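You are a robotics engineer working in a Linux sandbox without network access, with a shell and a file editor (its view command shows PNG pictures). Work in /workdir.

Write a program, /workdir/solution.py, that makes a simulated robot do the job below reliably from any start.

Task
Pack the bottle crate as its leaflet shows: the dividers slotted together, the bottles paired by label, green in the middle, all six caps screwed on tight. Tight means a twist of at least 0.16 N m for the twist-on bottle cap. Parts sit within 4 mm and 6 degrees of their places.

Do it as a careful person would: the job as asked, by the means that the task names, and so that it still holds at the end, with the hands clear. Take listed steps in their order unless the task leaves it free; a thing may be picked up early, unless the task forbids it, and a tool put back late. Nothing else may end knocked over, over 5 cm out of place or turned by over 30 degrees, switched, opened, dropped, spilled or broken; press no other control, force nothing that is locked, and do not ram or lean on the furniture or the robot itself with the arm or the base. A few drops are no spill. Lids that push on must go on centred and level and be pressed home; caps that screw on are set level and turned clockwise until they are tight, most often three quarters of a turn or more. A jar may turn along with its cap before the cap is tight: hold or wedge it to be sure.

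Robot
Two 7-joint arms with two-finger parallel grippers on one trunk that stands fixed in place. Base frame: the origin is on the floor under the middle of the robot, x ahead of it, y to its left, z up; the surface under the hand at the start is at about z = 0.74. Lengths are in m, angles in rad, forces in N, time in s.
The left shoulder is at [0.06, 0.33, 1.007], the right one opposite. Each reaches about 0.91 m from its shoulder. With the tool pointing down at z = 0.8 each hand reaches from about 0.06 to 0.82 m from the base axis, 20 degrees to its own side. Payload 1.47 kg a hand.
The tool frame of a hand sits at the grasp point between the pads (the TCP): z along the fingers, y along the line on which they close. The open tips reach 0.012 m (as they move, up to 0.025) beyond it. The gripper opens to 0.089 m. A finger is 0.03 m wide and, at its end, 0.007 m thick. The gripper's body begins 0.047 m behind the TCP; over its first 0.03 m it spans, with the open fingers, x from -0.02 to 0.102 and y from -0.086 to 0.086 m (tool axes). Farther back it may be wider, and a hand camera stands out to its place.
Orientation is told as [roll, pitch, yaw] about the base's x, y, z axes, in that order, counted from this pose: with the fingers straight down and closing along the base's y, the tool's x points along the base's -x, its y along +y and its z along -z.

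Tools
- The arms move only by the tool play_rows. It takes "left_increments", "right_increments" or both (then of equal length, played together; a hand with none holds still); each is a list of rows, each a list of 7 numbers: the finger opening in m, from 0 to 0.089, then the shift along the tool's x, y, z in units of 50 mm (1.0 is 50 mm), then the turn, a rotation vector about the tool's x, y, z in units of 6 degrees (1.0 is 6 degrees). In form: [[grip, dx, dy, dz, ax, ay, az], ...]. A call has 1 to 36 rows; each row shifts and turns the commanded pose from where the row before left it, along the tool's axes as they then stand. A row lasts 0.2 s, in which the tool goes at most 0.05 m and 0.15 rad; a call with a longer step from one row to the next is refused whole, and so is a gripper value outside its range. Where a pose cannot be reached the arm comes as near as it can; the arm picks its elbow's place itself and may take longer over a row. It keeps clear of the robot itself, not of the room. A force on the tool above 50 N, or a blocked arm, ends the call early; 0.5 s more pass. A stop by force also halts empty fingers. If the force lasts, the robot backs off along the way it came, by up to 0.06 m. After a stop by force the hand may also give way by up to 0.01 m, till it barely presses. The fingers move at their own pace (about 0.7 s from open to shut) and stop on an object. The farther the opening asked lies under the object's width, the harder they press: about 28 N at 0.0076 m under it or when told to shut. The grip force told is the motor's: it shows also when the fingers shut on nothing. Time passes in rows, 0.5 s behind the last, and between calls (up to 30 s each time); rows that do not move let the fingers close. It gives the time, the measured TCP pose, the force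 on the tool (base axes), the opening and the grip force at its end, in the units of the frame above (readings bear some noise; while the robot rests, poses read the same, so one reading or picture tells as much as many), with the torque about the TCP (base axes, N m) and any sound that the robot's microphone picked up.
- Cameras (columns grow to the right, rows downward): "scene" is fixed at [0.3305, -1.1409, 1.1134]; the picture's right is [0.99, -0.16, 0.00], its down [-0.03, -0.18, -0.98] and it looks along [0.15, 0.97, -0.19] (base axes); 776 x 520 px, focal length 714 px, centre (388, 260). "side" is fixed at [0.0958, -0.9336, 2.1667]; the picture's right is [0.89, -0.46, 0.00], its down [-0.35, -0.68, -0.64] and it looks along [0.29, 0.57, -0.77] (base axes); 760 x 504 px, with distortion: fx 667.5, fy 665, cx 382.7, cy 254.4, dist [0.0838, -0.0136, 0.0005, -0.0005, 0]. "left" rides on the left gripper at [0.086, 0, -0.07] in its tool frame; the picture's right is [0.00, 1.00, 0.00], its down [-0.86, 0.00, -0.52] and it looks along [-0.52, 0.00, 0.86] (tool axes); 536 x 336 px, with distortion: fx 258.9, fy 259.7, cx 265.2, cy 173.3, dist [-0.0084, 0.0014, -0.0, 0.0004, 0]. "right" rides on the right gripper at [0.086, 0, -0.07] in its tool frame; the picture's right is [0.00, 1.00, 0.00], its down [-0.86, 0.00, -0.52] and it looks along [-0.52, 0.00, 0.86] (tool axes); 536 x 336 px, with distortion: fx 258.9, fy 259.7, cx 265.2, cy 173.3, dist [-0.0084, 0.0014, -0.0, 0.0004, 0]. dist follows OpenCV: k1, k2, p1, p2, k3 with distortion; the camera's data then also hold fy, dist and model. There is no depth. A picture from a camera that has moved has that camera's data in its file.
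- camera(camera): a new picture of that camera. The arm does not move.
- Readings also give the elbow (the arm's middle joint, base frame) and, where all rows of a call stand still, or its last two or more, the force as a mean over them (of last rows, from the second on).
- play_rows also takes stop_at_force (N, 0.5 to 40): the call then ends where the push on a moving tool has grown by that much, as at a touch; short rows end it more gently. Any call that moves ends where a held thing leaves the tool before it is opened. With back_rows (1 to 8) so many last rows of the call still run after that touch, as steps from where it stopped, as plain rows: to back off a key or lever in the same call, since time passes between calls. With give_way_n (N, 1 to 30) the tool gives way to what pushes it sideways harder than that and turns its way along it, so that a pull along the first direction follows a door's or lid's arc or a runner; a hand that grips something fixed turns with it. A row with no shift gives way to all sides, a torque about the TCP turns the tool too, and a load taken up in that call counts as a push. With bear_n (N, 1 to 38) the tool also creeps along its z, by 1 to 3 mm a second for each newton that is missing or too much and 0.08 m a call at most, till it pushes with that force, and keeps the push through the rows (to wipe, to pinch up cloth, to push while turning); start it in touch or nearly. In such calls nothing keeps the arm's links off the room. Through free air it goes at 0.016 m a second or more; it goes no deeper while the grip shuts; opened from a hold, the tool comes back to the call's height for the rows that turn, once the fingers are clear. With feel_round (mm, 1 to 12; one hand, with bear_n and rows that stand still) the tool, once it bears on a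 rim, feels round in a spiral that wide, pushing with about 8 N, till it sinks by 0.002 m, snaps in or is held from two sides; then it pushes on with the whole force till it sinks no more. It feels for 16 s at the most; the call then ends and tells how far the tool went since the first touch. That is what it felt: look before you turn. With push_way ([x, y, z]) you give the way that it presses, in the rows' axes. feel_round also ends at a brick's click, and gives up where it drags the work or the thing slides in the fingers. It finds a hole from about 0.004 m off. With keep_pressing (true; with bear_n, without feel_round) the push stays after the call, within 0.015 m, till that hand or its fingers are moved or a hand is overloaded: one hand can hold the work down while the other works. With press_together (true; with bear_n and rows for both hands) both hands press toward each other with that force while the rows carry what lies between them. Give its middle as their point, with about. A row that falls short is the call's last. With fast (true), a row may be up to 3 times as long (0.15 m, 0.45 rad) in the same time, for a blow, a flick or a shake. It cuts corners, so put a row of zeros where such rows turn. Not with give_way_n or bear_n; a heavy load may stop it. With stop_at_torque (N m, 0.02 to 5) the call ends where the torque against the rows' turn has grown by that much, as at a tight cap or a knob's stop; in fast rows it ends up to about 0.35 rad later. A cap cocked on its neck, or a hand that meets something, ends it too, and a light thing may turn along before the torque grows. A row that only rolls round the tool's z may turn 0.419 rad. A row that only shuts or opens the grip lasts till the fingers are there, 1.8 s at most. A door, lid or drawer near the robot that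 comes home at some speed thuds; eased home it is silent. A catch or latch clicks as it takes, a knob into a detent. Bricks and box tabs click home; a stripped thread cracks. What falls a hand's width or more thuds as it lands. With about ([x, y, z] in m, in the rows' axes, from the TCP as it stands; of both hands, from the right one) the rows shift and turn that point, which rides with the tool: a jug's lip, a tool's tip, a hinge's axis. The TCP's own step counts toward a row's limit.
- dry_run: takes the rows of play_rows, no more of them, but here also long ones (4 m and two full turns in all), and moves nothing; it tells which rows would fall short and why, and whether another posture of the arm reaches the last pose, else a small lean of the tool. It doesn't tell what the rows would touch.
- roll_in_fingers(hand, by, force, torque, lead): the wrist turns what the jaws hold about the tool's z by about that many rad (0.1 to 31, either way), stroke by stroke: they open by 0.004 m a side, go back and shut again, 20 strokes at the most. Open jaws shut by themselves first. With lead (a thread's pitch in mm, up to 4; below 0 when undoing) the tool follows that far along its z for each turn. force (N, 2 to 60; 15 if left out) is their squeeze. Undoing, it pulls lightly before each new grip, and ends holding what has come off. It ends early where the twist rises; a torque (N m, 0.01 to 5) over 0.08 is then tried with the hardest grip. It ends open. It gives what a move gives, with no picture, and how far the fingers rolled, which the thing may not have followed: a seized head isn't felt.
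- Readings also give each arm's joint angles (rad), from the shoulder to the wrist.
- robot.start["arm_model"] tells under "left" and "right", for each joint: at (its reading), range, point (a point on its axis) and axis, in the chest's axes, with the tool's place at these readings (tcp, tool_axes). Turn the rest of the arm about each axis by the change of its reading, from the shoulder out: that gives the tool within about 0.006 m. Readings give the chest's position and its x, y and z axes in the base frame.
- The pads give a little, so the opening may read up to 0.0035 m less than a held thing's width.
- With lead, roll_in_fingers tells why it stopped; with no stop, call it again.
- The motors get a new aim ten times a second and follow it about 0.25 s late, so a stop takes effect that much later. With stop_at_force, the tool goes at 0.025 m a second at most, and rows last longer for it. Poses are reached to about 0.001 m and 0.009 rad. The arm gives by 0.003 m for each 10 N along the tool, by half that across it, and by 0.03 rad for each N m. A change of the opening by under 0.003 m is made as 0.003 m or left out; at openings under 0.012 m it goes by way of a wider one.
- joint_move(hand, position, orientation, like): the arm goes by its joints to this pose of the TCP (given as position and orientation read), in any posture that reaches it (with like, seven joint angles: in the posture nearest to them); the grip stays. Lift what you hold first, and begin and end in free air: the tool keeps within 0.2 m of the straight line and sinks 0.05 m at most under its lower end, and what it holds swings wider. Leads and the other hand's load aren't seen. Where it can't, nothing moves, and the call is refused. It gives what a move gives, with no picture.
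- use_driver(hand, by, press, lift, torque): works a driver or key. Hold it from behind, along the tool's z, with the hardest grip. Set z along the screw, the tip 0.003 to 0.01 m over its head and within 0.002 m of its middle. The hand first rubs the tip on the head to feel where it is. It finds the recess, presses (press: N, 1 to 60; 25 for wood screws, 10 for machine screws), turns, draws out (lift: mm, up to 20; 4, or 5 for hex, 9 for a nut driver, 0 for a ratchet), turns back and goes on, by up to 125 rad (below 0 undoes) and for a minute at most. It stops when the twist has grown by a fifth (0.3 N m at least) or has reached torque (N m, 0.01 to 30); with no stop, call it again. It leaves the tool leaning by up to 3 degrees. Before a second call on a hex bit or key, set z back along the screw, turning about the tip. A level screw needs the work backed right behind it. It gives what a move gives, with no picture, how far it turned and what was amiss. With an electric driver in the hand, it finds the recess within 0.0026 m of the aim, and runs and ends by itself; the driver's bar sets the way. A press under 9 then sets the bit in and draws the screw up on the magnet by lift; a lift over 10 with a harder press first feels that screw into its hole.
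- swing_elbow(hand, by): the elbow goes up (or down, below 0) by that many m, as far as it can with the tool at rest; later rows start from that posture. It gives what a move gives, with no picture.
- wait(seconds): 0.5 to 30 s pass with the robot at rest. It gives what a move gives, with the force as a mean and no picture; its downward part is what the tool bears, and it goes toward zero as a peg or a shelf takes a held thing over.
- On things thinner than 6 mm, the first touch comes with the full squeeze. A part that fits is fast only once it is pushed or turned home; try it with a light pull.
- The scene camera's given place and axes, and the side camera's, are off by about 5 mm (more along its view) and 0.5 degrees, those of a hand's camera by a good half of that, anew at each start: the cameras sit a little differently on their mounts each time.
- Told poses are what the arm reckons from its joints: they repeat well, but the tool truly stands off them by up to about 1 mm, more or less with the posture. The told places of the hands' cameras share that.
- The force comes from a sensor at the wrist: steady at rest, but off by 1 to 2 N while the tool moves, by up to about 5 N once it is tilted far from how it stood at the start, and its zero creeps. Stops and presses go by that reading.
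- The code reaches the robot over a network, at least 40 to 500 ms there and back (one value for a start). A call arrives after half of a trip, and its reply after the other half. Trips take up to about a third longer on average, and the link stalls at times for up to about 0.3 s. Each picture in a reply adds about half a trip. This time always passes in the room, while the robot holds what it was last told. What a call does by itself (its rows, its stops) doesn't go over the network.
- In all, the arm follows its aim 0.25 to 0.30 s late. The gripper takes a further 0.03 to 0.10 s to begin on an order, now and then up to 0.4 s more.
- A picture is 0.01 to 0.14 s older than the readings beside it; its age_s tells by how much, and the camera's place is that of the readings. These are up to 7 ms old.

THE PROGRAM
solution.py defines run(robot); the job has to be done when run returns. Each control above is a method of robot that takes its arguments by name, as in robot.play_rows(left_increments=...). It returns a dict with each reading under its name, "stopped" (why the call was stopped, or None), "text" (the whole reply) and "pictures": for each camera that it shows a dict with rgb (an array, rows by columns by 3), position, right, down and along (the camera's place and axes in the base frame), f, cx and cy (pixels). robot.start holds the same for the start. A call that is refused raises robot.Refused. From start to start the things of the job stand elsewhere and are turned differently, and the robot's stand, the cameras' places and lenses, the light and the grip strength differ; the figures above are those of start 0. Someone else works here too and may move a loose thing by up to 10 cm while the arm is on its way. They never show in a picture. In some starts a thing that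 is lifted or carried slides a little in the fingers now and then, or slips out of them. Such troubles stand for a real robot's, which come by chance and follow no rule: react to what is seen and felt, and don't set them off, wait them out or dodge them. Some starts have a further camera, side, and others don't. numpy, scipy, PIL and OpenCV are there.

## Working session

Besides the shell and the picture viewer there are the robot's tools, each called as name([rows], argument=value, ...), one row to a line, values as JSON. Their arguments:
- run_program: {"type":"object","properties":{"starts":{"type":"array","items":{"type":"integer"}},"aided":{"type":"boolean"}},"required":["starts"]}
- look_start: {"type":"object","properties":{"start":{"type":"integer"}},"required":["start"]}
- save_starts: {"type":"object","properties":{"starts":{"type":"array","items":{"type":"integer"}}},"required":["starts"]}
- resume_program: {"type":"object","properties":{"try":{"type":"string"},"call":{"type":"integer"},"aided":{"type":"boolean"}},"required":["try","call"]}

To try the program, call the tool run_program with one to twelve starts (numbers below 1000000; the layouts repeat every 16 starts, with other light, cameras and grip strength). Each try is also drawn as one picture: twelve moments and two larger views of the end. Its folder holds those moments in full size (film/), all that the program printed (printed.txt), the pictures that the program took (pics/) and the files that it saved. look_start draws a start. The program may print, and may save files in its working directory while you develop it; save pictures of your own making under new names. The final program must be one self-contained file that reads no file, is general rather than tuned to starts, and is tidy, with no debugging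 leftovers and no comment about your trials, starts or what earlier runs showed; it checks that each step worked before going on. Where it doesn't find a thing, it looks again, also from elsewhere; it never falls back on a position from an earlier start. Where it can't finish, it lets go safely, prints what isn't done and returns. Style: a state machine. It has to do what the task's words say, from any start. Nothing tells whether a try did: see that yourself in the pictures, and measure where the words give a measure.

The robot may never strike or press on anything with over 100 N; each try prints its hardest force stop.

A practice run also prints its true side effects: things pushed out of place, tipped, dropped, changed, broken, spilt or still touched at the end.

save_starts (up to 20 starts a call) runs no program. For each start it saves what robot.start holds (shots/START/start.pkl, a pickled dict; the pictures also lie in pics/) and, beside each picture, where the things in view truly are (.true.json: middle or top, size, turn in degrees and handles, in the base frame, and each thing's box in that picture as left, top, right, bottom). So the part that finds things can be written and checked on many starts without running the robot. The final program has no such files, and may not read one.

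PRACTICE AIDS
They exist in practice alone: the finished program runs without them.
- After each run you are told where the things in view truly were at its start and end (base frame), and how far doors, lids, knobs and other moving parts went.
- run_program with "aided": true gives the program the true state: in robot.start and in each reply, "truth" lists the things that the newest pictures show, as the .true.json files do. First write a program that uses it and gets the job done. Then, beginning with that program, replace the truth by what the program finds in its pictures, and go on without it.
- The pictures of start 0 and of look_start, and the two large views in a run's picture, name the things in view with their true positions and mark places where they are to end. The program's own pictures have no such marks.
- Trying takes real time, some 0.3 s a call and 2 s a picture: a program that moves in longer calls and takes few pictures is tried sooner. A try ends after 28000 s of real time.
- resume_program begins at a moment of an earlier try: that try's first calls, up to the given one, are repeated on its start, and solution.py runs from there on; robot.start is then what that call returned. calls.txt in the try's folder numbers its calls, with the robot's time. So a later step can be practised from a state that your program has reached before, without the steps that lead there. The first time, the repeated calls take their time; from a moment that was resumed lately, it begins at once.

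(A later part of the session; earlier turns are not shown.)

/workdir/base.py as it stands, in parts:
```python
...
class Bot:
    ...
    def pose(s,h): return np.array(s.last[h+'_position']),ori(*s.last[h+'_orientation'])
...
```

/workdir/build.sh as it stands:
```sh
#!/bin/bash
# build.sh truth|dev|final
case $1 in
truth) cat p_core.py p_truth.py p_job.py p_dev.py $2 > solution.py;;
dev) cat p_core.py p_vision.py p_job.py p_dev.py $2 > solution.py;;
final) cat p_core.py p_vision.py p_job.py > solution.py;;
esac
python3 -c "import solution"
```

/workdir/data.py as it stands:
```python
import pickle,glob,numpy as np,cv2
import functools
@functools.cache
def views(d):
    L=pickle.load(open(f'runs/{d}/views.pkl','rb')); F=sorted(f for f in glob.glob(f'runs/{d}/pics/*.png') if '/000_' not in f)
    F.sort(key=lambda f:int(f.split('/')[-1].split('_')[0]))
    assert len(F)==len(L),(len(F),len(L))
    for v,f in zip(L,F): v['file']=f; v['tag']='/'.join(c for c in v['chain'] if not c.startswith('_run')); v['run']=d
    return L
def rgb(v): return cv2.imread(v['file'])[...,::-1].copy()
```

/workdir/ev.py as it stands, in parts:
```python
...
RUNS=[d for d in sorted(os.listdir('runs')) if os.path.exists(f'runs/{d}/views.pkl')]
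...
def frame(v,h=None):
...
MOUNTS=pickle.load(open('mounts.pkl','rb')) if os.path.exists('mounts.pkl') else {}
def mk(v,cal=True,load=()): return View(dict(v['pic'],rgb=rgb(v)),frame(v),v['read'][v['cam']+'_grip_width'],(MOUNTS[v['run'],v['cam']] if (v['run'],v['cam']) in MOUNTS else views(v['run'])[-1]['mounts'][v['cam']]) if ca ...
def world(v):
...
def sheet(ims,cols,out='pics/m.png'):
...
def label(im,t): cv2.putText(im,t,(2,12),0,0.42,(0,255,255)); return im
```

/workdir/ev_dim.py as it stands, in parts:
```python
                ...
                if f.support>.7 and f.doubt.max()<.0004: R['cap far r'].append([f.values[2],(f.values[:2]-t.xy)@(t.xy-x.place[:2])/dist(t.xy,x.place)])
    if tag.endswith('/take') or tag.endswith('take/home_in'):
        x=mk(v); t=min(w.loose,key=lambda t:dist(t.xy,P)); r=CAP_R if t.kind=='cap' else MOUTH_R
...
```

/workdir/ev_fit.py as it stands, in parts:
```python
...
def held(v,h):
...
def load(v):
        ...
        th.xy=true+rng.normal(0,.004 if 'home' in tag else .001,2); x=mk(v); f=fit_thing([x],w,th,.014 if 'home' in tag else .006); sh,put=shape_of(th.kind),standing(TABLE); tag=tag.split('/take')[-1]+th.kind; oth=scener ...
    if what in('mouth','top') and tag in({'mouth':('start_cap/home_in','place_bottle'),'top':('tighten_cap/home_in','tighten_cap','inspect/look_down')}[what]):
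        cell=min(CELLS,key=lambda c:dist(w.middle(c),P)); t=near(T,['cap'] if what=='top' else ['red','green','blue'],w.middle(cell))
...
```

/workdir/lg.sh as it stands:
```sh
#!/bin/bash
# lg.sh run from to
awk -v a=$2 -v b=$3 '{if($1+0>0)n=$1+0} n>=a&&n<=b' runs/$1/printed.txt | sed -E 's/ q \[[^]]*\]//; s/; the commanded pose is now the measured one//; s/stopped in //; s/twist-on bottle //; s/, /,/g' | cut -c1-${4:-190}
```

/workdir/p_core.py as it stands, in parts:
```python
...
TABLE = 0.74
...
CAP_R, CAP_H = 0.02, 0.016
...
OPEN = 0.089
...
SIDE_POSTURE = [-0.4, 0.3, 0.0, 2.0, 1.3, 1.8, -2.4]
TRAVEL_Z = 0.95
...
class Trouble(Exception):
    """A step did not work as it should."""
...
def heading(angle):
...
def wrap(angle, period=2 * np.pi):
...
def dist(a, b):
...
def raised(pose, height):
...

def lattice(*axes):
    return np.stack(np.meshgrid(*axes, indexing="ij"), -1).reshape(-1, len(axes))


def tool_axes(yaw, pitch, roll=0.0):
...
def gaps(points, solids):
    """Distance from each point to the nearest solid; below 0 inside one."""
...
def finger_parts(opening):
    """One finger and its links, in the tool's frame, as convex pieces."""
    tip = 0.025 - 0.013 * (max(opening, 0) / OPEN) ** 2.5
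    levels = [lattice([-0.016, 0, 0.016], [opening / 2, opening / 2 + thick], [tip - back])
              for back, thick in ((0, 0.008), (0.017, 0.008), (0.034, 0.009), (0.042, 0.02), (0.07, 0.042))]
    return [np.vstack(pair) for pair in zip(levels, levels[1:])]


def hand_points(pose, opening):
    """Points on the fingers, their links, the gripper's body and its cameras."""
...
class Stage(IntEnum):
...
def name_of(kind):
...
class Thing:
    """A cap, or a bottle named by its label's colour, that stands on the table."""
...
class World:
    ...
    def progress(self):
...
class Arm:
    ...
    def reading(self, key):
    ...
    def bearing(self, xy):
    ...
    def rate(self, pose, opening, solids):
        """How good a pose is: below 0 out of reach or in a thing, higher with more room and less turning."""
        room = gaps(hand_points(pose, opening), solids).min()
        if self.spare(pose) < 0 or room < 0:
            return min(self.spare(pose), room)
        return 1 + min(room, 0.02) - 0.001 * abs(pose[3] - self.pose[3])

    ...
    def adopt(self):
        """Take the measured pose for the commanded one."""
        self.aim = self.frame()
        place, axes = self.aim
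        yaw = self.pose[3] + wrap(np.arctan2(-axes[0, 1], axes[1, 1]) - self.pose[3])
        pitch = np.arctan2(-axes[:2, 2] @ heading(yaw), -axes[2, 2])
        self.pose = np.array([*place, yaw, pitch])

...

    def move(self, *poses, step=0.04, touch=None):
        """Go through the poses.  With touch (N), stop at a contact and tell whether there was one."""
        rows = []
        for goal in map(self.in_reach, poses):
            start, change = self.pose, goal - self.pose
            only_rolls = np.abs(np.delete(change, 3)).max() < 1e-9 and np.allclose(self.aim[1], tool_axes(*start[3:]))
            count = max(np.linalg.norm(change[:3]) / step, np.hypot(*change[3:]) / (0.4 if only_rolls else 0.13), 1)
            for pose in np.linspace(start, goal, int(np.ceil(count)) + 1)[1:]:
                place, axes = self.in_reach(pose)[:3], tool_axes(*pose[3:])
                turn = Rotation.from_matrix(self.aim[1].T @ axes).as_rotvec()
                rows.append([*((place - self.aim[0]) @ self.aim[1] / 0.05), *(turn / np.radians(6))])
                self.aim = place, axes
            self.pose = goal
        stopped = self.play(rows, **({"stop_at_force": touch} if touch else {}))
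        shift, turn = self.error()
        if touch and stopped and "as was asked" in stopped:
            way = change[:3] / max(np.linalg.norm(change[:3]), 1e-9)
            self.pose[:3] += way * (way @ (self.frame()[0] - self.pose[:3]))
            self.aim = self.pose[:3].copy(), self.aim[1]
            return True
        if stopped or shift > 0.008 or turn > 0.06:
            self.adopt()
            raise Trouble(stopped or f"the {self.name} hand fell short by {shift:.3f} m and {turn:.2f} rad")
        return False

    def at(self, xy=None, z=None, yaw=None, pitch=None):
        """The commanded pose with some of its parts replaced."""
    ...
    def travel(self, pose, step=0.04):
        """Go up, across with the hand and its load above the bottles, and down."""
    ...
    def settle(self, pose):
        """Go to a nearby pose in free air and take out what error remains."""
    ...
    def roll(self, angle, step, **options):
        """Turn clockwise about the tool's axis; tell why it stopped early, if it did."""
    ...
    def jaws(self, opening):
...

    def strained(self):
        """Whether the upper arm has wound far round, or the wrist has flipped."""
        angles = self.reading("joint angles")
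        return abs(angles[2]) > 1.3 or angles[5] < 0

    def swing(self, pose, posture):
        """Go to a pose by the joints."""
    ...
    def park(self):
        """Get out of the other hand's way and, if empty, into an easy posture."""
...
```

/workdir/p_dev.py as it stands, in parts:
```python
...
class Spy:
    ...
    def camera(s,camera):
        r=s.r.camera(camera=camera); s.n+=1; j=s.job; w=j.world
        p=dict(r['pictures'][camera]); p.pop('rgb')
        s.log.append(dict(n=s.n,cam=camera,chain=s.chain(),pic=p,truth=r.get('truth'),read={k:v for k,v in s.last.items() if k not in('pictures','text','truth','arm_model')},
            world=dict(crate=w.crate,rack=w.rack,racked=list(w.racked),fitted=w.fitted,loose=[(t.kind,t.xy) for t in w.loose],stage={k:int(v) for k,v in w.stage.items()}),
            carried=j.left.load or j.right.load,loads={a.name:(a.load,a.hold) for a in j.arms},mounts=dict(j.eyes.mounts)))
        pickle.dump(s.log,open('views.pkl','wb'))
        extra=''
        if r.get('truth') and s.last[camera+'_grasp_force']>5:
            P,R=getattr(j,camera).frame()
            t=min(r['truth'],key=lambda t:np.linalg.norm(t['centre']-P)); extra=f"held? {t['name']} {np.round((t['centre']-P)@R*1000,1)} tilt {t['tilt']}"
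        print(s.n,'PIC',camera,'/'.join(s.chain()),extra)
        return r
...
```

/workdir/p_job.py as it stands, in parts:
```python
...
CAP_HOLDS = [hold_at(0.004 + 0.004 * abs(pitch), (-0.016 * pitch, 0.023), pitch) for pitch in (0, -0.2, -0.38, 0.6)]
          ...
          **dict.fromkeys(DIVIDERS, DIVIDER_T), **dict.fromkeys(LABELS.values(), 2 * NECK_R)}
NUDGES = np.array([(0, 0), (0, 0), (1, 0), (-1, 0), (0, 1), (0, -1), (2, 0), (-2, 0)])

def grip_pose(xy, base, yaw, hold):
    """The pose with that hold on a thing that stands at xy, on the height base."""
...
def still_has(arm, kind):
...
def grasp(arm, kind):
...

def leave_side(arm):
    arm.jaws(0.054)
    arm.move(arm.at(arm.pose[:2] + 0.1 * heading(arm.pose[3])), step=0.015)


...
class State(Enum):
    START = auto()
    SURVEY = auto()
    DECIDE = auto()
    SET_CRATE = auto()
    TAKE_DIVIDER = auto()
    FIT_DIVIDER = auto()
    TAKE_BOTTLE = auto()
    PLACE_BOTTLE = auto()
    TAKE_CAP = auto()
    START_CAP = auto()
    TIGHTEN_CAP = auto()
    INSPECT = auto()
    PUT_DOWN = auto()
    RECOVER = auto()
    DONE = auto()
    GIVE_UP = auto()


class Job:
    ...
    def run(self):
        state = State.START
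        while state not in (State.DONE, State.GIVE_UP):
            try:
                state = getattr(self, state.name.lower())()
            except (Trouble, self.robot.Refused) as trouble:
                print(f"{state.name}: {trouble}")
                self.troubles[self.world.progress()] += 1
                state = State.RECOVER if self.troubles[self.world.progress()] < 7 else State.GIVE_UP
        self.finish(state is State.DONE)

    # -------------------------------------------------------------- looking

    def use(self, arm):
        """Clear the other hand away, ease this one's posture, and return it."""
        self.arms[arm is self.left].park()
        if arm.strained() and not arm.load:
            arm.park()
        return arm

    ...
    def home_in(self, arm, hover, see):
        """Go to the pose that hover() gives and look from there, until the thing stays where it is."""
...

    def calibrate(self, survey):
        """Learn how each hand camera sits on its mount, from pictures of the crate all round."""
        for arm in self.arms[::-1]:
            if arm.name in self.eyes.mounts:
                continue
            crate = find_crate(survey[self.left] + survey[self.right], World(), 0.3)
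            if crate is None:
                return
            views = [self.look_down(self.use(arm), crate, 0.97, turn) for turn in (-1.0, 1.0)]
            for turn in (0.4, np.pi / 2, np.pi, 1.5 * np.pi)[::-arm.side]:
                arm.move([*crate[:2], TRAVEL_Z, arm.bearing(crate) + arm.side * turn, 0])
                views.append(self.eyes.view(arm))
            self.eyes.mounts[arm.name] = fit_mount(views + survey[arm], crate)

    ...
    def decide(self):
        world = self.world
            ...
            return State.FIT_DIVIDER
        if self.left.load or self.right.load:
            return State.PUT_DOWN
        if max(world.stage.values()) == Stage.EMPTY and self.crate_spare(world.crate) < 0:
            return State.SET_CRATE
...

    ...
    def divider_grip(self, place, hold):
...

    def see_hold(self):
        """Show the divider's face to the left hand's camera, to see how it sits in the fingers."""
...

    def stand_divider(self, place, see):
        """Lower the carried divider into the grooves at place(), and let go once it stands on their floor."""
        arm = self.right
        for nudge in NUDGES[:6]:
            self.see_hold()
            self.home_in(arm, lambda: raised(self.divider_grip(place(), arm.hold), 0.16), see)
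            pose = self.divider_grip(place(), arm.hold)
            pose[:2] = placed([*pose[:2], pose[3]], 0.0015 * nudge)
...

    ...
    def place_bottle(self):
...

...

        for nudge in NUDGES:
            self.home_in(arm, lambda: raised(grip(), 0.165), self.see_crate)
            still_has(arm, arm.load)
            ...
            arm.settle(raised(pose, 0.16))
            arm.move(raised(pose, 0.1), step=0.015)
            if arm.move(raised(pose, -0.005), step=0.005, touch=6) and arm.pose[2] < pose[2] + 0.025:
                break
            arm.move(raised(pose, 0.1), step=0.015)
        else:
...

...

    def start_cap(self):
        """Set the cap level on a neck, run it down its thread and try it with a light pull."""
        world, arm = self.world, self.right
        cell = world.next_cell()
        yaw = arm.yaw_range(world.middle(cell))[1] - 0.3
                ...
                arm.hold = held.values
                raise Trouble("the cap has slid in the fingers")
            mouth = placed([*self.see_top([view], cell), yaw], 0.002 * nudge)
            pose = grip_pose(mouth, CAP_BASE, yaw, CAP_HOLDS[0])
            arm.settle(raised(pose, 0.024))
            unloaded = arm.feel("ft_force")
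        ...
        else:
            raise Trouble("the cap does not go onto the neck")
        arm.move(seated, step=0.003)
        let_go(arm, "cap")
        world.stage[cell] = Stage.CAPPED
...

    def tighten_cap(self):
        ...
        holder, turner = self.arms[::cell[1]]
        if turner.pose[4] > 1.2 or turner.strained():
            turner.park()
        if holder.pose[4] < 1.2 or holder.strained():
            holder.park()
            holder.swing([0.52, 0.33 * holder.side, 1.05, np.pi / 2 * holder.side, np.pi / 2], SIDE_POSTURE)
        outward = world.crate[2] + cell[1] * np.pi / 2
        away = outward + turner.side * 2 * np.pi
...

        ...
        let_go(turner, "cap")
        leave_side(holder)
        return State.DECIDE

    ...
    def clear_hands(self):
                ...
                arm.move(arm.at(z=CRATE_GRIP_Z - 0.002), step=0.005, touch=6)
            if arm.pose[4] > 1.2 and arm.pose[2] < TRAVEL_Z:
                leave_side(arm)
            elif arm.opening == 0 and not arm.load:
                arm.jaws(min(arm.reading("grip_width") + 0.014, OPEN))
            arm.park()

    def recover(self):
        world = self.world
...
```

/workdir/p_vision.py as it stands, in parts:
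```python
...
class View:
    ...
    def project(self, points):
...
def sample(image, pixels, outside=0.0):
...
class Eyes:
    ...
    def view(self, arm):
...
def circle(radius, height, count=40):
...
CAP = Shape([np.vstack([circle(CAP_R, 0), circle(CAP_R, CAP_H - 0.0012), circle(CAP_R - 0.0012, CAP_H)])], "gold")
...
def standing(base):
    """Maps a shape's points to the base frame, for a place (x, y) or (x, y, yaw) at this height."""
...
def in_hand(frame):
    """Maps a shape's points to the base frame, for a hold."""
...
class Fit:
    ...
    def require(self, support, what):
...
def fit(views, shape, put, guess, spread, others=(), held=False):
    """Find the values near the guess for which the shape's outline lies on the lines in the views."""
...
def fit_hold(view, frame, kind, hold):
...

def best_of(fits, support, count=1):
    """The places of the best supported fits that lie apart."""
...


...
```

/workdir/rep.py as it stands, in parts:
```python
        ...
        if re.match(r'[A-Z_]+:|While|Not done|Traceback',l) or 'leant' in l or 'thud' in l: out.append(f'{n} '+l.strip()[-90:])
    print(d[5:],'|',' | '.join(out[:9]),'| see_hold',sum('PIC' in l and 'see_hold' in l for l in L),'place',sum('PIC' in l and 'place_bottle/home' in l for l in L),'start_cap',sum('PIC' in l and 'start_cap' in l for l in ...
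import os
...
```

```bash
cd /workdir && python3 - <<'E'
import re
s=open('ev.py').read()
s=s.replace("MOUNTS[v['run'],v['cam']] if cal else","(MOUNTS[v['run'],v['cam']] if (v['run'],v['cam']) in MOUNTS else views(v['run'])[-1]['mounts'][v['cam']]) if cal else")
open('ev.py','w').write(s)
s=open('data.py').read()
s=s.replace("def views(d):","import functools\n@functools.cache\ndef views(d):"); open('data.py','w').write(s)
E
python3 - <<'E'
from ev import *
ims=[]
for d,a,b in(('014_start12',355,372),('014_start8',398,415)):
    V=[v for v in views(d) if a<=v['n']<=b][-4:]
    for v in V[:1]+V[2:]: ims.append(label(rgb(v)[...,::-1].copy(),f"{d} {v['n']} {v['tag']}"))
    print([(np.round(t['centre'],3).tolist(),t['tilt']) for t in V[0]['truth'] if 'cap' in t['name']])
sheet(ims,3)
E
```

```text
[([0.634, 0.031, 0.892], 0), ([0.536, -0.197, 0.748], 180), ([0.504, -0.35, 0.748], 0), ([0.633, -0.029, 0.892], 0), ([0.571, -0.031, 0.892], 0), ([0.57, -0.34, 0.748], 0)]
[([0.568, -0.031, 0.892], 0), ([0.567, 0.033, 0.891], 0), ([0.504, -0.217, 0.748], 180), ([0.629, -0.03, 0.892], 0), ([0.633, 0.03, 0.892], 0), ([0.654, -0.343, 0.748], 0)]
```

View /workdir/pics/m.png

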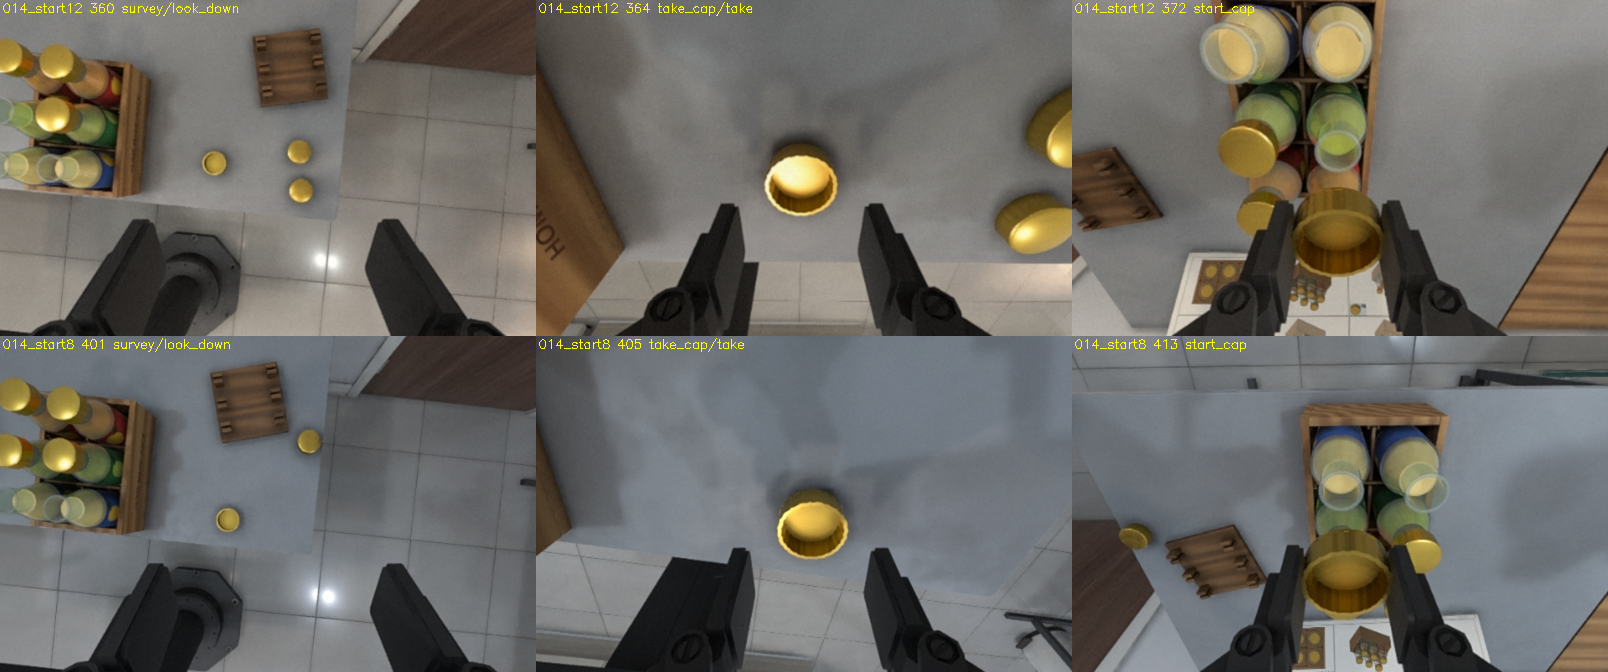

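```bash
cd /workdir && grep -E "place_bottle/move|PIC left place_bottle/home" runs/014_start5/printed.txt | grep -E "TOUCH|PIC" | sed -E 's/ q \[[^]]*\]//; s/, /,/g' | cut -c1-150; for d in 014_start5 014_start7; do grep -E -A1 "stand_divider/move.*TOUCH|PIC .*stand_divider" runs/$d/printed.txt | grep -E "TOUCH|PIC right|FIT" | sed -E 's/ q \[[^]]*\]//; s/, /,/g; s/fit_divider.stand_divider//' | cut -c1-130; done; grep "divider_seated.*TOUCH" runs/014*/printed.txt | cut -d' ' -f5-7 | tr '\n' ' '; ./lg.sh 014_start8 78 82 | grep FIT
```

```text
162 PIC left place_bottle/home_in held? ripe mango bottle [-21.3  -2.2  71.4] tilt 2
165 332 place_bottle/move L [0.6348,-0.0237,0.8972] [0,20,148] F [-0.4,-0.3,-2.0] T [0.07,-0.03,0.06] w 0.0328 23.0 stopped in row 21 (left hand): TOU
178 PIC left place_bottle/home_in held? ripe mango bottle [-23.   -1.2  71. ] tilt 1
181 361 place_bottle/move L [0.6197,0.0384,0.8973] [0,20,118] F [-0.5,0.3,-2.0] T [0.01,-0.04,0.04] w 0.0328 22.2 stopped in row 21 (left hand): TOUCH
193 PIC left place_bottle/home_in held? green mango bottle [-21.6  -1.1  71.8] tilt 2
197 390 place_bottle/move L [0.5748,-0.0455,0.8976] [0,20,178] F [-0.2,-0.4,-2.3] T [-0.01,0.03,0.04] w 0.0325 23.3 stopped in row 21 (left hand): TOU
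210 PIC left place_bottle/home_in held? green mango bottle [-40.2  -1.1  64.4] tilt 4
215 420 place_bottle/move L [0.5571,0.0231,0.9631] [0,35,113] F [-1.0,-0.6,-1.6] T [0.12,-0.08,0.11] w 0.0331 22.7 stopped in row 9 (left hand): TOUCH
218 PIC left place_bottle/home_in held? green mango bottle [-41.5  -1.   63.6] tilt 5
221 431 place_bottle/move L [0.5575,0.023,0.9632] [0,35,114] F [-0.3,-1.0,-1.5] T [0.03,-0.11,0.07] w 0.0328 23.2 stopped in row 10 (left hand): TOUCH
224 PIC left place_bottle/home_in held? green mango bottle [-41.3  -1.3  63.9] tilt 5
228 442 place_bottle/move L [0.5563,0.0259,0.9637] [0,35,114] F [-0.6,-0.3,-1.5] T [0.13,-0.14,0.11] w 0.0325 23.3 stopped in row 9 (left hand): TOUCH
231 PIC left place_bottle/home_in held? green mango bottle [-41.6  -1.2  64.8] tilt 5
234 452 place_bottle/move L [0.5593,0.02,0.9635] [0,35,114] F [-0.5,-0.7,-1.4] T [0.05,-0.18,0.1] w 0.0325 22.4 stopped in row 9 (left hand): TOUCH
237 PIC left place_bottle/home_in held? green mango bottle [-41.2  -1.3  64.6] tilt 5
240 461 place_bottle/move L [0.555,0.0215,0.9635] [-1,35,113] F [-0.2,-1.1,-1.9] T [0.03,-0.16,0.08] w 0.0325 22.8 stopped in row 9 (left hand): TOUCH
243 PIC left place_bottle/home_in held? green mango bottle [-41.4  -1.3  64.3] tilt 5
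246 471 place_bottle/move L [0.5598,0.0243,0.9638] [-1,35,113] F [-0.8,-0.7,-1.9] T [0.06,-0.11,0.09] w 0.0325 22.7 stopped in row 9 (left hand): TOUC
249 PIC left place_bottle/home_in held? green mango bottle [-41.5  -0.8  64.4] tilt 6
254 482 place_bottle/move L [0.555,0.0279,0.9644] [0,35,113] F [-0.7,-0.5,-1.3] T [0.11,-0.16,0.1] w 0.0325 22.9 stopped in row 9 (left hand): TOUCH
257 PIC left place_bottle/home_in held? green mango bottle [-41.4  -1.1  65.2] tilt 5
260 494 place_bottle/move L [0.56,0.0181,0.9005] [0,35,113] F [-0.7,-0.1,-2.1] T [0.07,-0.11,0.11] w 0.0325 23.1 stopped in row 21 (left hand): TOUCH
275 PIC left place_bottle/home_in held? mango milk bottle [-21.7  -1.2  71.5] tilt 2
279 532 place_bottle/move L [0.5151,-0.0631,0.8972] [0,20,174] F [-0.3,-0.1,-2.5] T [0.06,0.03,0.05] w 0.0328 22.2 stopped in row 21 (left hand): TOUC
291 PIC left place_bottle/home_in held? mango milk bottle [-21.7  -1.2  70.6] tilt 1
294 561 place_bottle/move L [0.4989,0.0008,0.897] [0,20,109] F [-0.5,-0.4,-1.8] T [0.09,0.0,0.04] w 0.0331 22.5 stopped in row 21 (left hand): TOUCH
75 PIC right /home_in held? long divider [ 0.   0.6 31.9] tilt 0
   FIT crate [ 0.5744 -0.0124  0.301 ] sup 0.94 doubt 0.32 long divider err [4.4 2.6]
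80 161 /move R [0.5753,-0.0129,0.8762] [0,0,-163] F [0.7,0.4,0.5] T [-0.05,0.08,-0.01] w 0.0029 20.1 stopped in row 5 (right hand)
88 PIC right /home_in held? long divider [ 0.3  0.8 32.2] tilt 0
   FIT crate [ 0.5703 -0.0134  0.3013] sup 0.97 doubt 0.37 bottle crate err [0.3 1.6]
91 184 /move R [0.5726,-0.0131,0.8112] [0,-3,-163] F [0.4,0.7,1.0] T [-0.05,-0.02,0.01] w 0.0029 19.9 stopped in row 17 (right han
114 PIC right /home_in held? short divider [28.1  0.  33.4] tilt 0
   FIT crate [ 0.5711 -0.013   0.3047] sup 0.98 doubt 0.09 bottle crate err [0.1 1. ]
119 238 /move R [0.5925,0.0215,0.812] [0,0,107] F [0.4,0.3,1.0] T [-0.03,0.06,0.0] w 0.0029 19.9 stopped in row 17 (right hand): T
142 PIC right /home_in held? short divider [28.5 -0.6 33. ] tilt 1
   FIT crate [ 0.5706 -0.0128  0.3069] sup 0.98 doubt 0.09 bottle crate err [-0.4  1.2]
146 293 /move R [0.5326,0.0031,0.8122] [0,0,108] F [0.2,0.4,0.6] T [0.07,-0.03,0.0] w 0.0029 20.1 stopped in row 17 (right hand): 
98 PIC right /home_in held? long divider [ 1.1  0.1 33. ] tilt 1
   FIT crate [0.5495 0.0286 0.2986] sup 0.96 doubt 0.28 bottle crate err [-0.5 -1.4]
102 172 /move R [0.55,0.0287,0.8123] [0,0,17] F [-0.1,-0.2,0.7] T [0.02,-0.04,0.01] w 0.003 25.1 stopped in row 17 (right hand): T
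123 PIC right /home_in held? short divider [29.5 -0.4 33.5] tilt 0
   FIT crate [0.5493 0.0289 0.3034] sup 0.96 doubt 0.25 long divider err [ 0.3 -0.1]
126 217 /move R [0.5877,0.0122,0.8126] [0,-1,-72] F [-0.4,-0.1,0.5] T [0.02,-0.05,0.01] w 0.003 25.3 stopped in row 17 (right hand
149 PIC right /home_in held? short divider [28.4 -0.1 36.9] tilt 5
   FIT crate [0.5491 0.0304 0.3093] sup 0.96 doubt 0.30 bottle crate err [ 0.1 -0.6]
152 262 /move R [0.5283,-0.0066,0.8467] [0,0,-72] F [0.3,-0.4,-0.2] T [0.05,0.04,0.01] w 0.003 25.1 stopped in row 11 (right hand)
160 PIC right /home_in held? short divider [29.  -0.8 35.8] tilt 0
   FIT crate [0.5486 0.0285 0.3179] sup 0.97 doubt 0.09 bottle crate err [-0.4 -0.5]
164 286 /move R [0.5279,-0.0089,0.8133] [0,3,-72] F [0.1,-0.4,0.2] T [0.05,0.03,0.01] w 0.003 24.7 stopped in row 17 (right hand):
[0.5698, 0.0004, 0.8341] [0.6014, 0.0274, 0.8343] [0.5385, 0.0281, 0.8338] [0.5709, -0.0128, 0.8352] [0.5936, 0.0235, 0.835] [0.5321, 0.0041, 0.8344] [0.5491, 0.029, 0.8341] [0.5871, 0.0117, 0.8342] [0.5275, -0.0075, 0.8345] [0.57, 0.0002, 0.8343] [0.6007, 0.0282, 0.8341] [0.539, 0.0283, 0.834]    FIT crate [0.6293 0.1073 0.6959] sup 0.97 doubt 0.20 bottle crate err [0.3 0.3]
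```

```bash
cd /workdir; cat relyaw.py; cat > ev_up.py <<'E'
from ev import *
def profile(view,put):
    R=np.arange(0.010,0.0201,0.0005); pts=np.stack([put(circle(r,CAP_H,72)) for r in R],1); c=put(np.array([0,0,CAP_H]))
    far=(pts[:,-1]-c)@(view.place-c); far=far<np.percentile(far,30)
    g=np.log(sample(view.rgb,view.project(pts[far]))[...,:2].mean(2)+3); return R,g
rows={}
for d in RUNS:
    for v in views(d):
        P=frame(v)[0]; C=[t for t in v['truth'] or [] if 'cap' in t['name']]
        if not C: continue
        t=min(C,key=lambda t:np.linalg.norm(t['centre']-P))
        if dist(t['centre'],P)>.01 or 10<t['tilt']<170: continue
        if v['tag'].endswith('take/home_in') or (v['tag'].endswith('/take') and P[2]>.79):
            x=mk(v); f=fit([x],CAP,standing(TABLE),t['centre'][:2],(.004,.004)); put=lambda p:standing(TABLE)(f.values,p); k='hover' if 'home' in v['tag'] else 'close'
        elif v['tag'] in('start_cap','start_cap/home_in') and v['read'][v['cam']+'_grasp_force']>5 and P[2]>.97:
            x=mk(v); f=fit_hold(x,frame(v),'cap',np.array([0,.027,0])); put=lambda p:in_hand(frame(v))(f.values,p); k='held'
        else: continue
        R,g=profile(x,put); rows.setdefault((k,t['tilt']>90),[]).append((np.median(g-g[:,:1],0),np.median(g[:,16:19].mean(1)-g[:,10:13].mean(1)),np.median(np.abs(g[:,16]-g[:,12])),d))
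for k in sorted(rows):
    r=rows[k]; print(k,len(r),np.mean([a[0] for a in r],0)[::2],'rise',np.percentile([a[1] for a in r],[0,5,50,95,100]),'abs',np.percentile([a[2] for a in r],[0,50,100]))
E
python3 ev_up.py
```

```text
import pickle,sys,numpy as np
for d in sys.argv[1:]:
    L=pickle.load(open(d+'/views.pkl','rb')); seq={}
    for v in L:
        T=v['truth'] or []; w=v['world']
        for c in T:
            if 'cap' in c['name'] and 0.88<c['centre'][2]<0.925:
                B=[t for t in T if 'mango' in t['name'] and np.hypot(*np.subtract(t['centre'],c['centre'])[:2])<0.012]
                if B:
                    a=w['crate'][2]; o=np.subtract(c['centre'][:2],w['crate'][:2])@np.array([[np.cos(a),-np.sin(a)],[np.sin(a),np.cos(a)]])
                    seq.setdefault((round(o[0]/.063),int(np.sign(o[1]))),[]).append(B[0]['yaw']-c['yaw'])
    out=[]
    for k,s in seq.items():
        r=[int((x-s[0]+20)%360-20) for x in s]; out.append([x for i,x in enumerate(r) if i and abs(x-r[i-1])>2]+[r[-1]])
    print(d,out)
('close', False) 24 [ 0.   -0.02 -0.03 -0.05 -0.06 -0.08 -0.09 -0.12 -0.18 -0.3  -0.41] rise [-0.24 -0.21 -0.14 -0.1  -0.09] abs [0.03 0.09 0.12]
('close', True) 11 [0.   0.06 0.1  0.13 0.15 0.18 0.36 0.77 0.99 0.9  0.65] rise [0.55 0.58 0.69 0.79 0.79] abs [0.49 0.62 0.7 ]
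('held', False) 54 [ 0.   -0.   -0.01 -0.01 -0.01 -0.01 -0.01 -0.01 -0.    0.04  0.06] rise [-0.09 -0.08  0.03  0.12  0.25] abs [0.   0.03 0.13]
('held', True) 66 [ 0.   -0.   -0.   -0.01 -0.02 -0.04  0.04  0.26  0.51  0.65  0.68] rise [0.52 0.54 0.62 0.68 0.71] abs [0.38 0.5  0.6 ]
('hover', False) 69 [ 0.   -0.02 -0.04 -0.06 -0.09 -0.12 -0.15 -0.18 -0.23 -0.32 -0.47] rise [-0.24 -0.23 -0.13 -0.05 -0.02] abs [0.01 0.08 0.16]
('hover', True) 10 [ 0.   -0.09 -0.16 -0.19 -0.19 -0.14 -0.    0.16  0.29  0.33  0.27] rise [0.26 0.26 0.33 0.6  0.72] abs [0.21 0.26 0.56]
```

```bash
cd /workdir && sed -i 's/<0.925/<0.98/' relyaw.py && python3 relyaw.py runs/014_start5 && python3 - <<'E'
def sub(s,a,b):
    assert s.count(a)==1,(s.count(a),a); return s.replace(a,b)
s=open('p_core.py').read()
s=sub(s,'''    levels = [lattice([-0.016, 0, 0.016], [opening / 2, opening / 2 + thick], [tip - back])
              for back, thick in ((0, 0.008), (0.017, 0.008), (0.034, 0.009), (0.042, 0.02), (0.07, 0.042))]
''','''    backs = [0, 0.017, 0.034, 0.038, 0.042, 0.049, 0.056, 0.063, 0.07]
    levels = [lattice([-0.016, 0, 0.016], [opening / 2, opening / 2 + thick], [tip - back])
              for back, thick in zip(backs, np.interp(backs, [0, 0.034, 0.042, 0.07], [0.008, 0.009, 0.02, 0.042]))]
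''')
s=sub(s,'''        room = gaps(hand_points(pose, opening), solids).min()
''','''        room = gaps(hand_points(pose, opening), solids).min() - 0.004
''')
s=sub(s,'''        yaw = self.pose[3] + wrap(np.arctan2(-axes[0, 1], axes[1, 1]) - self.pose[3])
''','''        level = axes[:, 1] if axes[2, 2] < -0.3 else np.cross(axes[:, 2], [0, 0, 1])
        yaw = self.pose[3] + wrap(np.arctan2(-level[0], level[1]) - self.pose[3])
''')
s=sub(s,'''        rows = []
        for goal in map(self.in_reach, poses):
''','''        rows = self.unroll()
        for goal in map(self.in_reach, poses):
''')
s=sub(s,'''    def move(self, *poses''','''    def unroll(self):
        """The rows that bring the fingers' closing line back to the level."""
        axes = tool_axes(*self.pose[3:])
        turn = Rotation.from_matrix(self.aim[1].T @ axes).as_rotvec()
        count = int(np.linalg.norm(turn) / 0.12 + 0.87)
        if count:
            self.aim = self.aim[0], axes
        return [[0, 0, 0, *(turn / count / np.radians(6))] for _ in range(count)]

    def move(self, *poses''')
s=sub(s,'''    def strained(self):''','''    def sideways(self):
        return self.pose[4] > 1.25

    def strained(self):''')
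s+='''
    def face_inward(self):
        """Point the fingers level, toward the other hand."""
        self.park()
        self.swing([0.52, 0.33 * self.side, 1.05, np.pi / 2 * self.side, np.pi / 2], SIDE_POSTURE)
'''
open('p_core.py','w').write(s)

s=open('p_vision.py').read()
s=sub(s,'''def best_of(''','''def upturned(view, hold):
    """Whether a held cap shows its open side: a bright rim above a shaded inner wall."""
    inner, rim = (in_hand(view.frame)(hold, circle(radius, CAP_H)[14:27]) for radius in (0.016, 0.018))
    brightness = np.log(sample(view.rgb, view.project(np.stack([inner, rim])))[..., :2].mean(2) + 3)
    return np.median(brightness[1] - brightness[0]) > 0.26


def best_of(''')
open('p_vision.py','w').write(s)

s=open('p_job.py').read()
s=sub(s,'''def leave_side(arm):
    arm.jaws(0.054)
    arm.move(''','''def draw_back(arm):
    """Withdraw a hand that points level."""
    arm.move(''')
s=sub(s,'''    START_CAP = auto()
''','''    TURN_CAP_OVER = auto()
    START_CAP = auto()
''')
s=sub(s,'''                self.troubles[self.world.progress()] += 1
                state = State.RECOVER if self.troubles[self.world.progress()] < 7 else State.GIVE_UP
''','''                state = State.RECOVER
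            if state in (State.RECOVER, State.TURN_CAP_OVER):
                self.troubles[self.world.progress()] += 1
                state = state if self.troubles[self.world.progress()] < 8 else State.GIVE_UP
''')
s=sub(s,'''    def use(self, arm):
        """Clear the other hand away, ease this one's posture, and return it."""
        self.arms[arm is self.left].park()
''','''    def other(self, arm):
        return self.right if arm is self.left else self.left

    def carrier(self):
        return next((arm for arm in self.arms if arm.load), None)

    def use(self, arm):
        """Clear the other hand away, ease this one's posture, and return it."""
        self.other(arm).park()
''')
s=sub(s,"        if self.left.load or self.right.load:\n","        if self.carrier():\n")
a=s.index("    def see_hold(self):"); b=s.index("    def stand_divider(")
s=s[:a]+s[b:]
s=sub(s,'''    def calibrate(self''','''    def see_hold(self, arm):
        """Show a carried thing's side to the other hand's camera, to see how it sits in the fingers."""
        other = self.other(self.use(arm))
        arm.travel(grip_pose(np.array([0.52, 0]), 0.936, np.pi * arm.side, arm.hold))
        still_has(arm, arm.load)
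        other.opening = OPEN
        other.move([0.52, 0.17 * other.side, 1.015, np.pi / 2 * other.side, 1.35])
        view = self.eyes.view(other)
        other.park()
        fits = [fit_hold(view, arm.frame(), arm.load, arm.hold + [0, 0, slant]) for slant in (0, -0.2, 0.2, -0.4, 0.4)]
        arm.hold = max(fits, key=lambda one: one.support).require(0.4, f"{name_of(arm.load)} in the fingers")

    def calibrate(self''')
s=sub(s,'''            self.see_hold()
            self.home_in(arm, lambda: raised(self.divider_grip(place(), arm.hold), 0.16), see)
''','''            self.see_hold(arm)
            self.home_in(arm, lambda: backed(raised(self.divider_grip(place(), arm.hold), 0.16), -0.035), see)
''')
s=sub(s,'''    arm.move(arm.at(arm.pose[:2] + 0.1 * heading(arm.pose[3])), step=0.015)''','''    arm.move(backed(arm.pose, 0.1), step=0.015)''')
s=sub(s,'''            arm.move(raised(pose, 0.1), step=0.015)
        else:
''','''            arm.move(raised(pose, 0.1), step=0.015)
            self.see_hold(arm)
        else:
''')
s=sub(s,"        for nudge in NUDGES:\n","        for nudge in NUDGES[:6]:\n").replace("NUDGES[:6]","NUDGES").replace(", (2, 0), (-2, 0)]","]")
s=sub(s,'''    def start_cap(self):
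        """Set the cap level on a neck, run it down its thread and try it with a light pull."""
        world, arm = self.world, self.right
''','''    def turn_cap_over(self):
        """Pass the cap to the other hand, which takes it from the opposite side with crossed fingers."""
        giver = self.carrier()
        taker = self.other(giver)

        def facing(arm):
            return backed([0.52, 0.12 * giver.side, 1.02, np.pi / 2 * arm.side, np.pi / 2], CAP_HOLDS[0][1] - CAP_H / 2)

        giver.face_inward()
        taker.face_inward()
        taker.opening = 0.056
        taker.settle(facing(taker))
        taker.roll(np.pi / 2, 0.3)
        giver.settle(backed(facing(giver), 0.03))
        if giver.move(facing(giver), step=0.005, touch=6):
            raise Trouble("the cap met the other hand's fingers")
        grasp(taker, "cap")
        giver.load, taker.load, taker.hold = None, "cap", CAP_HOLDS[0]
        giver.jaws(0.056)
        draw_back(giver)
        still_has(taker, "cap")
        return State.START_CAP

    def start_cap(self):
        """Set the cap level on a neck, run it down its thread and try it with a light pull."""
        world, arm = self.world, self.use(self.carrier())
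''')
s=sub(s,'''                raise Trouble("the cap has slid in the fingers")
''','''                raise Trouble("the cap has slid in the fingers")
            if upturned(view, held.values):
                return State.TURN_CAP_OVER
''')
s=sub(s,'''        else:
            raise Trouble("the cap does not go onto the neck")
''','''        else:
            return State.TURN_CAP_OVER
''')
s=sub(s,'''        if turner.pose[4] > 1.2 or turner.strained():
            turner.park()
        if holder.pose[4] < 1.2 or holder.strained():
            holder.park()
            holder.swing([0.52, 0.33 * holder.side, 1.05, np.pi / 2 * holder.side, np.pi / 2], SIDE_POSTURE)
''','''        if turner.sideways() or turner.strained():
            turner.park()
        if not holder.sideways() or holder.strained():
            holder.face_inward()
''')
s=sub(s,'''        leave_side(holder)
''','''        holder.jaws(0.054)
        draw_back(holder)
''')
s=sub(s,'''            if arm.pose[4] > 1.2 and arm.pose[2] < TRAVEL_Z:
                leave_side(arm)
            elif arm.opening == 0 and not arm.load:
                arm.jaws(min(arm.reading("grip_width") + 0.014, OPEN))
''','''            if arm.opening == 0 and not arm.load:
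                arm.jaws(min(arm.reading("grip_width") + 0.012, OPEN))
            if arm.sideways():
                draw_back(arm)
''')
open('p_job.py','w').write(s)
s=open('p_core.py').read()
s=sub(s,'''def lattice(''','''def backed(pose, distance):
    """The pose shifted level toward its yaw, which is where the hand leans with a pitch above 0."""
    return np.add(pose, [*(distance * heading(pose[3])), 0, 0, 0])


def lattice(''')
open('p_core.py','w').write(s)
E
cat > mkprep.py <<'E'
# mkprep.py run call : writes prep.py restoring the job's knowledge at that call
import sys,pickle,numpy as np
L=pickle.load(open(f'runs/{sys.argv[1]}/views.pkl','rb')); v=[v for v in L if v['n']<=int(sys.argv[2])][-1]; w=v['world']
w0=[x['world'] for x in L if x['world']['crate'] is not None][0]
pts=[list(map(float,p[:2])) for p in [w0['crate'],w0['rack']]+[xy for k,xy in w0['loose']]]
open('prep.py','w').write(f'''
def PREP(j):
    w=j.world; w.crate=np.array({w['crate'].tolist()}); w.rack=np.array({w['rack'].tolist()}); w.racked={w['racked']}; w.fitted={int(w['fitted'])}
    w.stage={{k:Stage(s) for k,s in {w['stage']}.items()}}; w.loose=[Thing(k,np.array(xy)) for k,xy in {[(k,xy.tolist()) for k,xy in w['loose']]}]
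    w.extent=cv2.convexHull(np.float32({pts}))[:,0]
    j.eyes.mounts={{k:np.array(m) for k,m in { {k:m.tolist() for k,m in v['mounts'].items()} }.items()}}
    for a,(k,h) in zip(j.arms,{[(k,None if h is None else list(map(float,h))) for k,h in v['loads'].values()]}):
        a.load,a.hold=k,(None if h is None else np.array(h)); a.pose[3]=a.bearing(a.pose)+a.side*np.pi; a.adopt(); a.opening=0 if k else float(a.reading("grip_width"))
    j.start=lambda: State.{sys.argv[3] if len(sys.argv)>3 else 'RECOVER'}
    {sys.argv[4] if len(sys.argv)>4 else ''}
''')
E
./build.sh dev && python3 plan_test.py | cut -c1-175 | grep -vE "\[20, 20, 20, (20|35), 20, 20\] 6" ; python3 mkprep.py 014_start12 372 START_CAP "d=j.decide; j.decide=lambda: State.GIVE_UP if j.world.progress()>13 else d()" && ./build.sh dev prep.py; sed -n 371,373p runs/014_start12/calls.txt | cut -c1-100
```

```text
runs/014_start5 [[160, 180, 181], [161, 180, 180], [157, 178, 178], [166, 180, 180], [160, 180, 181], [160, 181, 181]]
2 False [0.7  0.02 1.36] [0.57 0.   0.  ] l [0.   0.07] 0.00 lift 0.03 [('r', 'cap', '0.0'), ('r', 'cap', '0.0')] [20, 20, 20, 55, 20, 20] 6 1.5s
7 False [0.67 0.12 0.1 ] [0.55 0.03 0.3 ] l [0.   0.07] 0.00 lift 0.03 [('r', 'cap', '0.0')] [20, 20, 20, 20, 20, 35] 6 1.3s
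8 False [0.68 0.02 0.72] [0.57 0.   0.  ] l [0.   0.07] 0.00 lift 0.03 [('r', 'cap', '0.0')] [20, 20, 20, 20, 20, 25] 6 1.3s
10 False [ 0.64  0.14 -1.52] [0.54 0.04 0.  ] l [ 0.   -0.07] 0.00 lift 0.03 [('r', 'cap', '0.0'), ('r', 'cap', '0.0')] [20, 20, 20, 35, 20, 25] 6 1.4s
12 False [ 0.61 -0.05 -0.26] [0.57 0.   0.  ] r [ 0.   -0.07] 0.00 lift 0.03 [] [20, 25, 20, 20, 20, 20] 6 1.2s
13 False [ 0.62 -0.1  -0.17] [ 0.53 -0.06  0.  ] r [ 0.   -0.07] 0.00 lift 0.03 [('r', 'cap', '0.0')] [20, 20, 20, 30, 20, 20] 6 1.4s
15 False [ 0.62  0.1  -1.57] [0.54 0.04 0.  ] l [ 0.   -0.07] 0.00 lift 0.03 [('r', 'cap', '0.0'), ('r', 'cap', '0.0')] [20, 20, 20, 45, 20, 20] 6 1.6s
371 636.6 s play_rows
372 636.7 s camera
373 638.4 s play_rows
```

resume_program(try="014_start12", call=371, aided=true)

```text
start 12: the program ran to its end; ended at 758 s after 67 calls; force stops 0; side effects: none; picture: runs/015_start12/film.png
truly, at the start (base frame, m): bottle crate middle [0.612, -0.054, 0.777], turned 165.0 degrees; long divider middle [0.757, -0.302, 0.779], turned -78.0 degrees; short divider middle [0.675, -0.32, 0.779], turned -78.0 degrees; short divider middle [0.716, -0.311, 0.779], turned -78.0 degrees; ripe mango bottle middle [0.784, 0.137, 0.814], turned 120.0 degrees; ripe mango bottle middle [0.557, 0.345, 0.814], turned -6.0 degrees; green mango bottle middle [0.517, 0.195, 0.814], turned 3.0 degrees; green mango bottle middle [0.649, 0.288, 0.814], turned -10.0 degrees; mango milk bottle middle [0.789, 0.236, 0.814], turned -127.0 degrees; mango milk bottle middle [0.633, 0.12, 0.814], turned -47.0 degrees; twist-on bottle cap middle [0.525, -0.185, 0.748], turned -90.0 degrees; twist-on bottle cap middle [0.501, -0.252, 0.748], turned -9.0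 degrees; twist-on bottle cap middle [0.504, -0.35, 0.748], turned 61.0 degrees; twist-on bottle cap middle [0.601, -0.184, 0.748], turned -87.0 degrees; twist-on bottle cap middle [0.608, -0.248, 0.748], turned -91.0 degrees; twist-on bottle cap middle [0.57, -0.34, 0.748], turned -11.0 degrees
truly, at the end (base frame, m): bottle crate middle [0.57, 0.001, 0.777], turned -180.0 degrees; long divider middle [0.57, 0.0, 0.779], turned 0.0 degrees; short divider middle [0.539, 0.0, 0.779], turned -90.0 degrees; short divider middle [0.602, 0.001, 0.779], turned -90.0 degrees; ripe mango bottle middle [0.634, 0.031, 0.822], turned 6.0 degrees; ripe mango bottle middle [0.633, -0.029, 0.822], turned -90.0 degrees; green mango bottle middle [0.571, -0.031, 0.822], turned -50.0 degrees; green mango bottle middle [0.57, 0.033, 0.822], turned -2.0 degrees; mango milk bottle middle [0.506, 0.033, 0.822], turned -102.0 degrees; mango milk bottle middle [0.508, -0.032, 0.822], turned -48.0 degrees; twist-on bottle cap middle [0.634, 0.031, 0.892], turned -82.0 degrees; twist-on bottle cap middle [0.531, 0.159, 0.748], turned -82.0 degrees; twist-on bottle cap middle [0.504, -0.35, 0.748], turned 61.0 degrees; twist-on bottle cap middle [0.633, -0.029, 0.892], turned -73.0 degrees; twist-on bottle cap middle [0.571, -0.031, 0.892], turned -107.0 degrees; twist-on bottle cap middle [0.57, -0.34, 0.748], turned -11.0 degrees
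                                                                                                                                                                                                                                                                                                                                                                                                                                                                                                                                                                                                                                                                                                                                                                                                                                                                                                                                                                                                                                                                                                                                                                                                                                                                                                                                                                                                                                                                                                                                                                                                                                                                                                                                                                                                                                                                                                                                                                                                                                                                                                                                                                                                                                                                                                                                                                                                                                                                                                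                                              troubles {12: 8} calls 67 pics 6 clock 757.8 real 124
```

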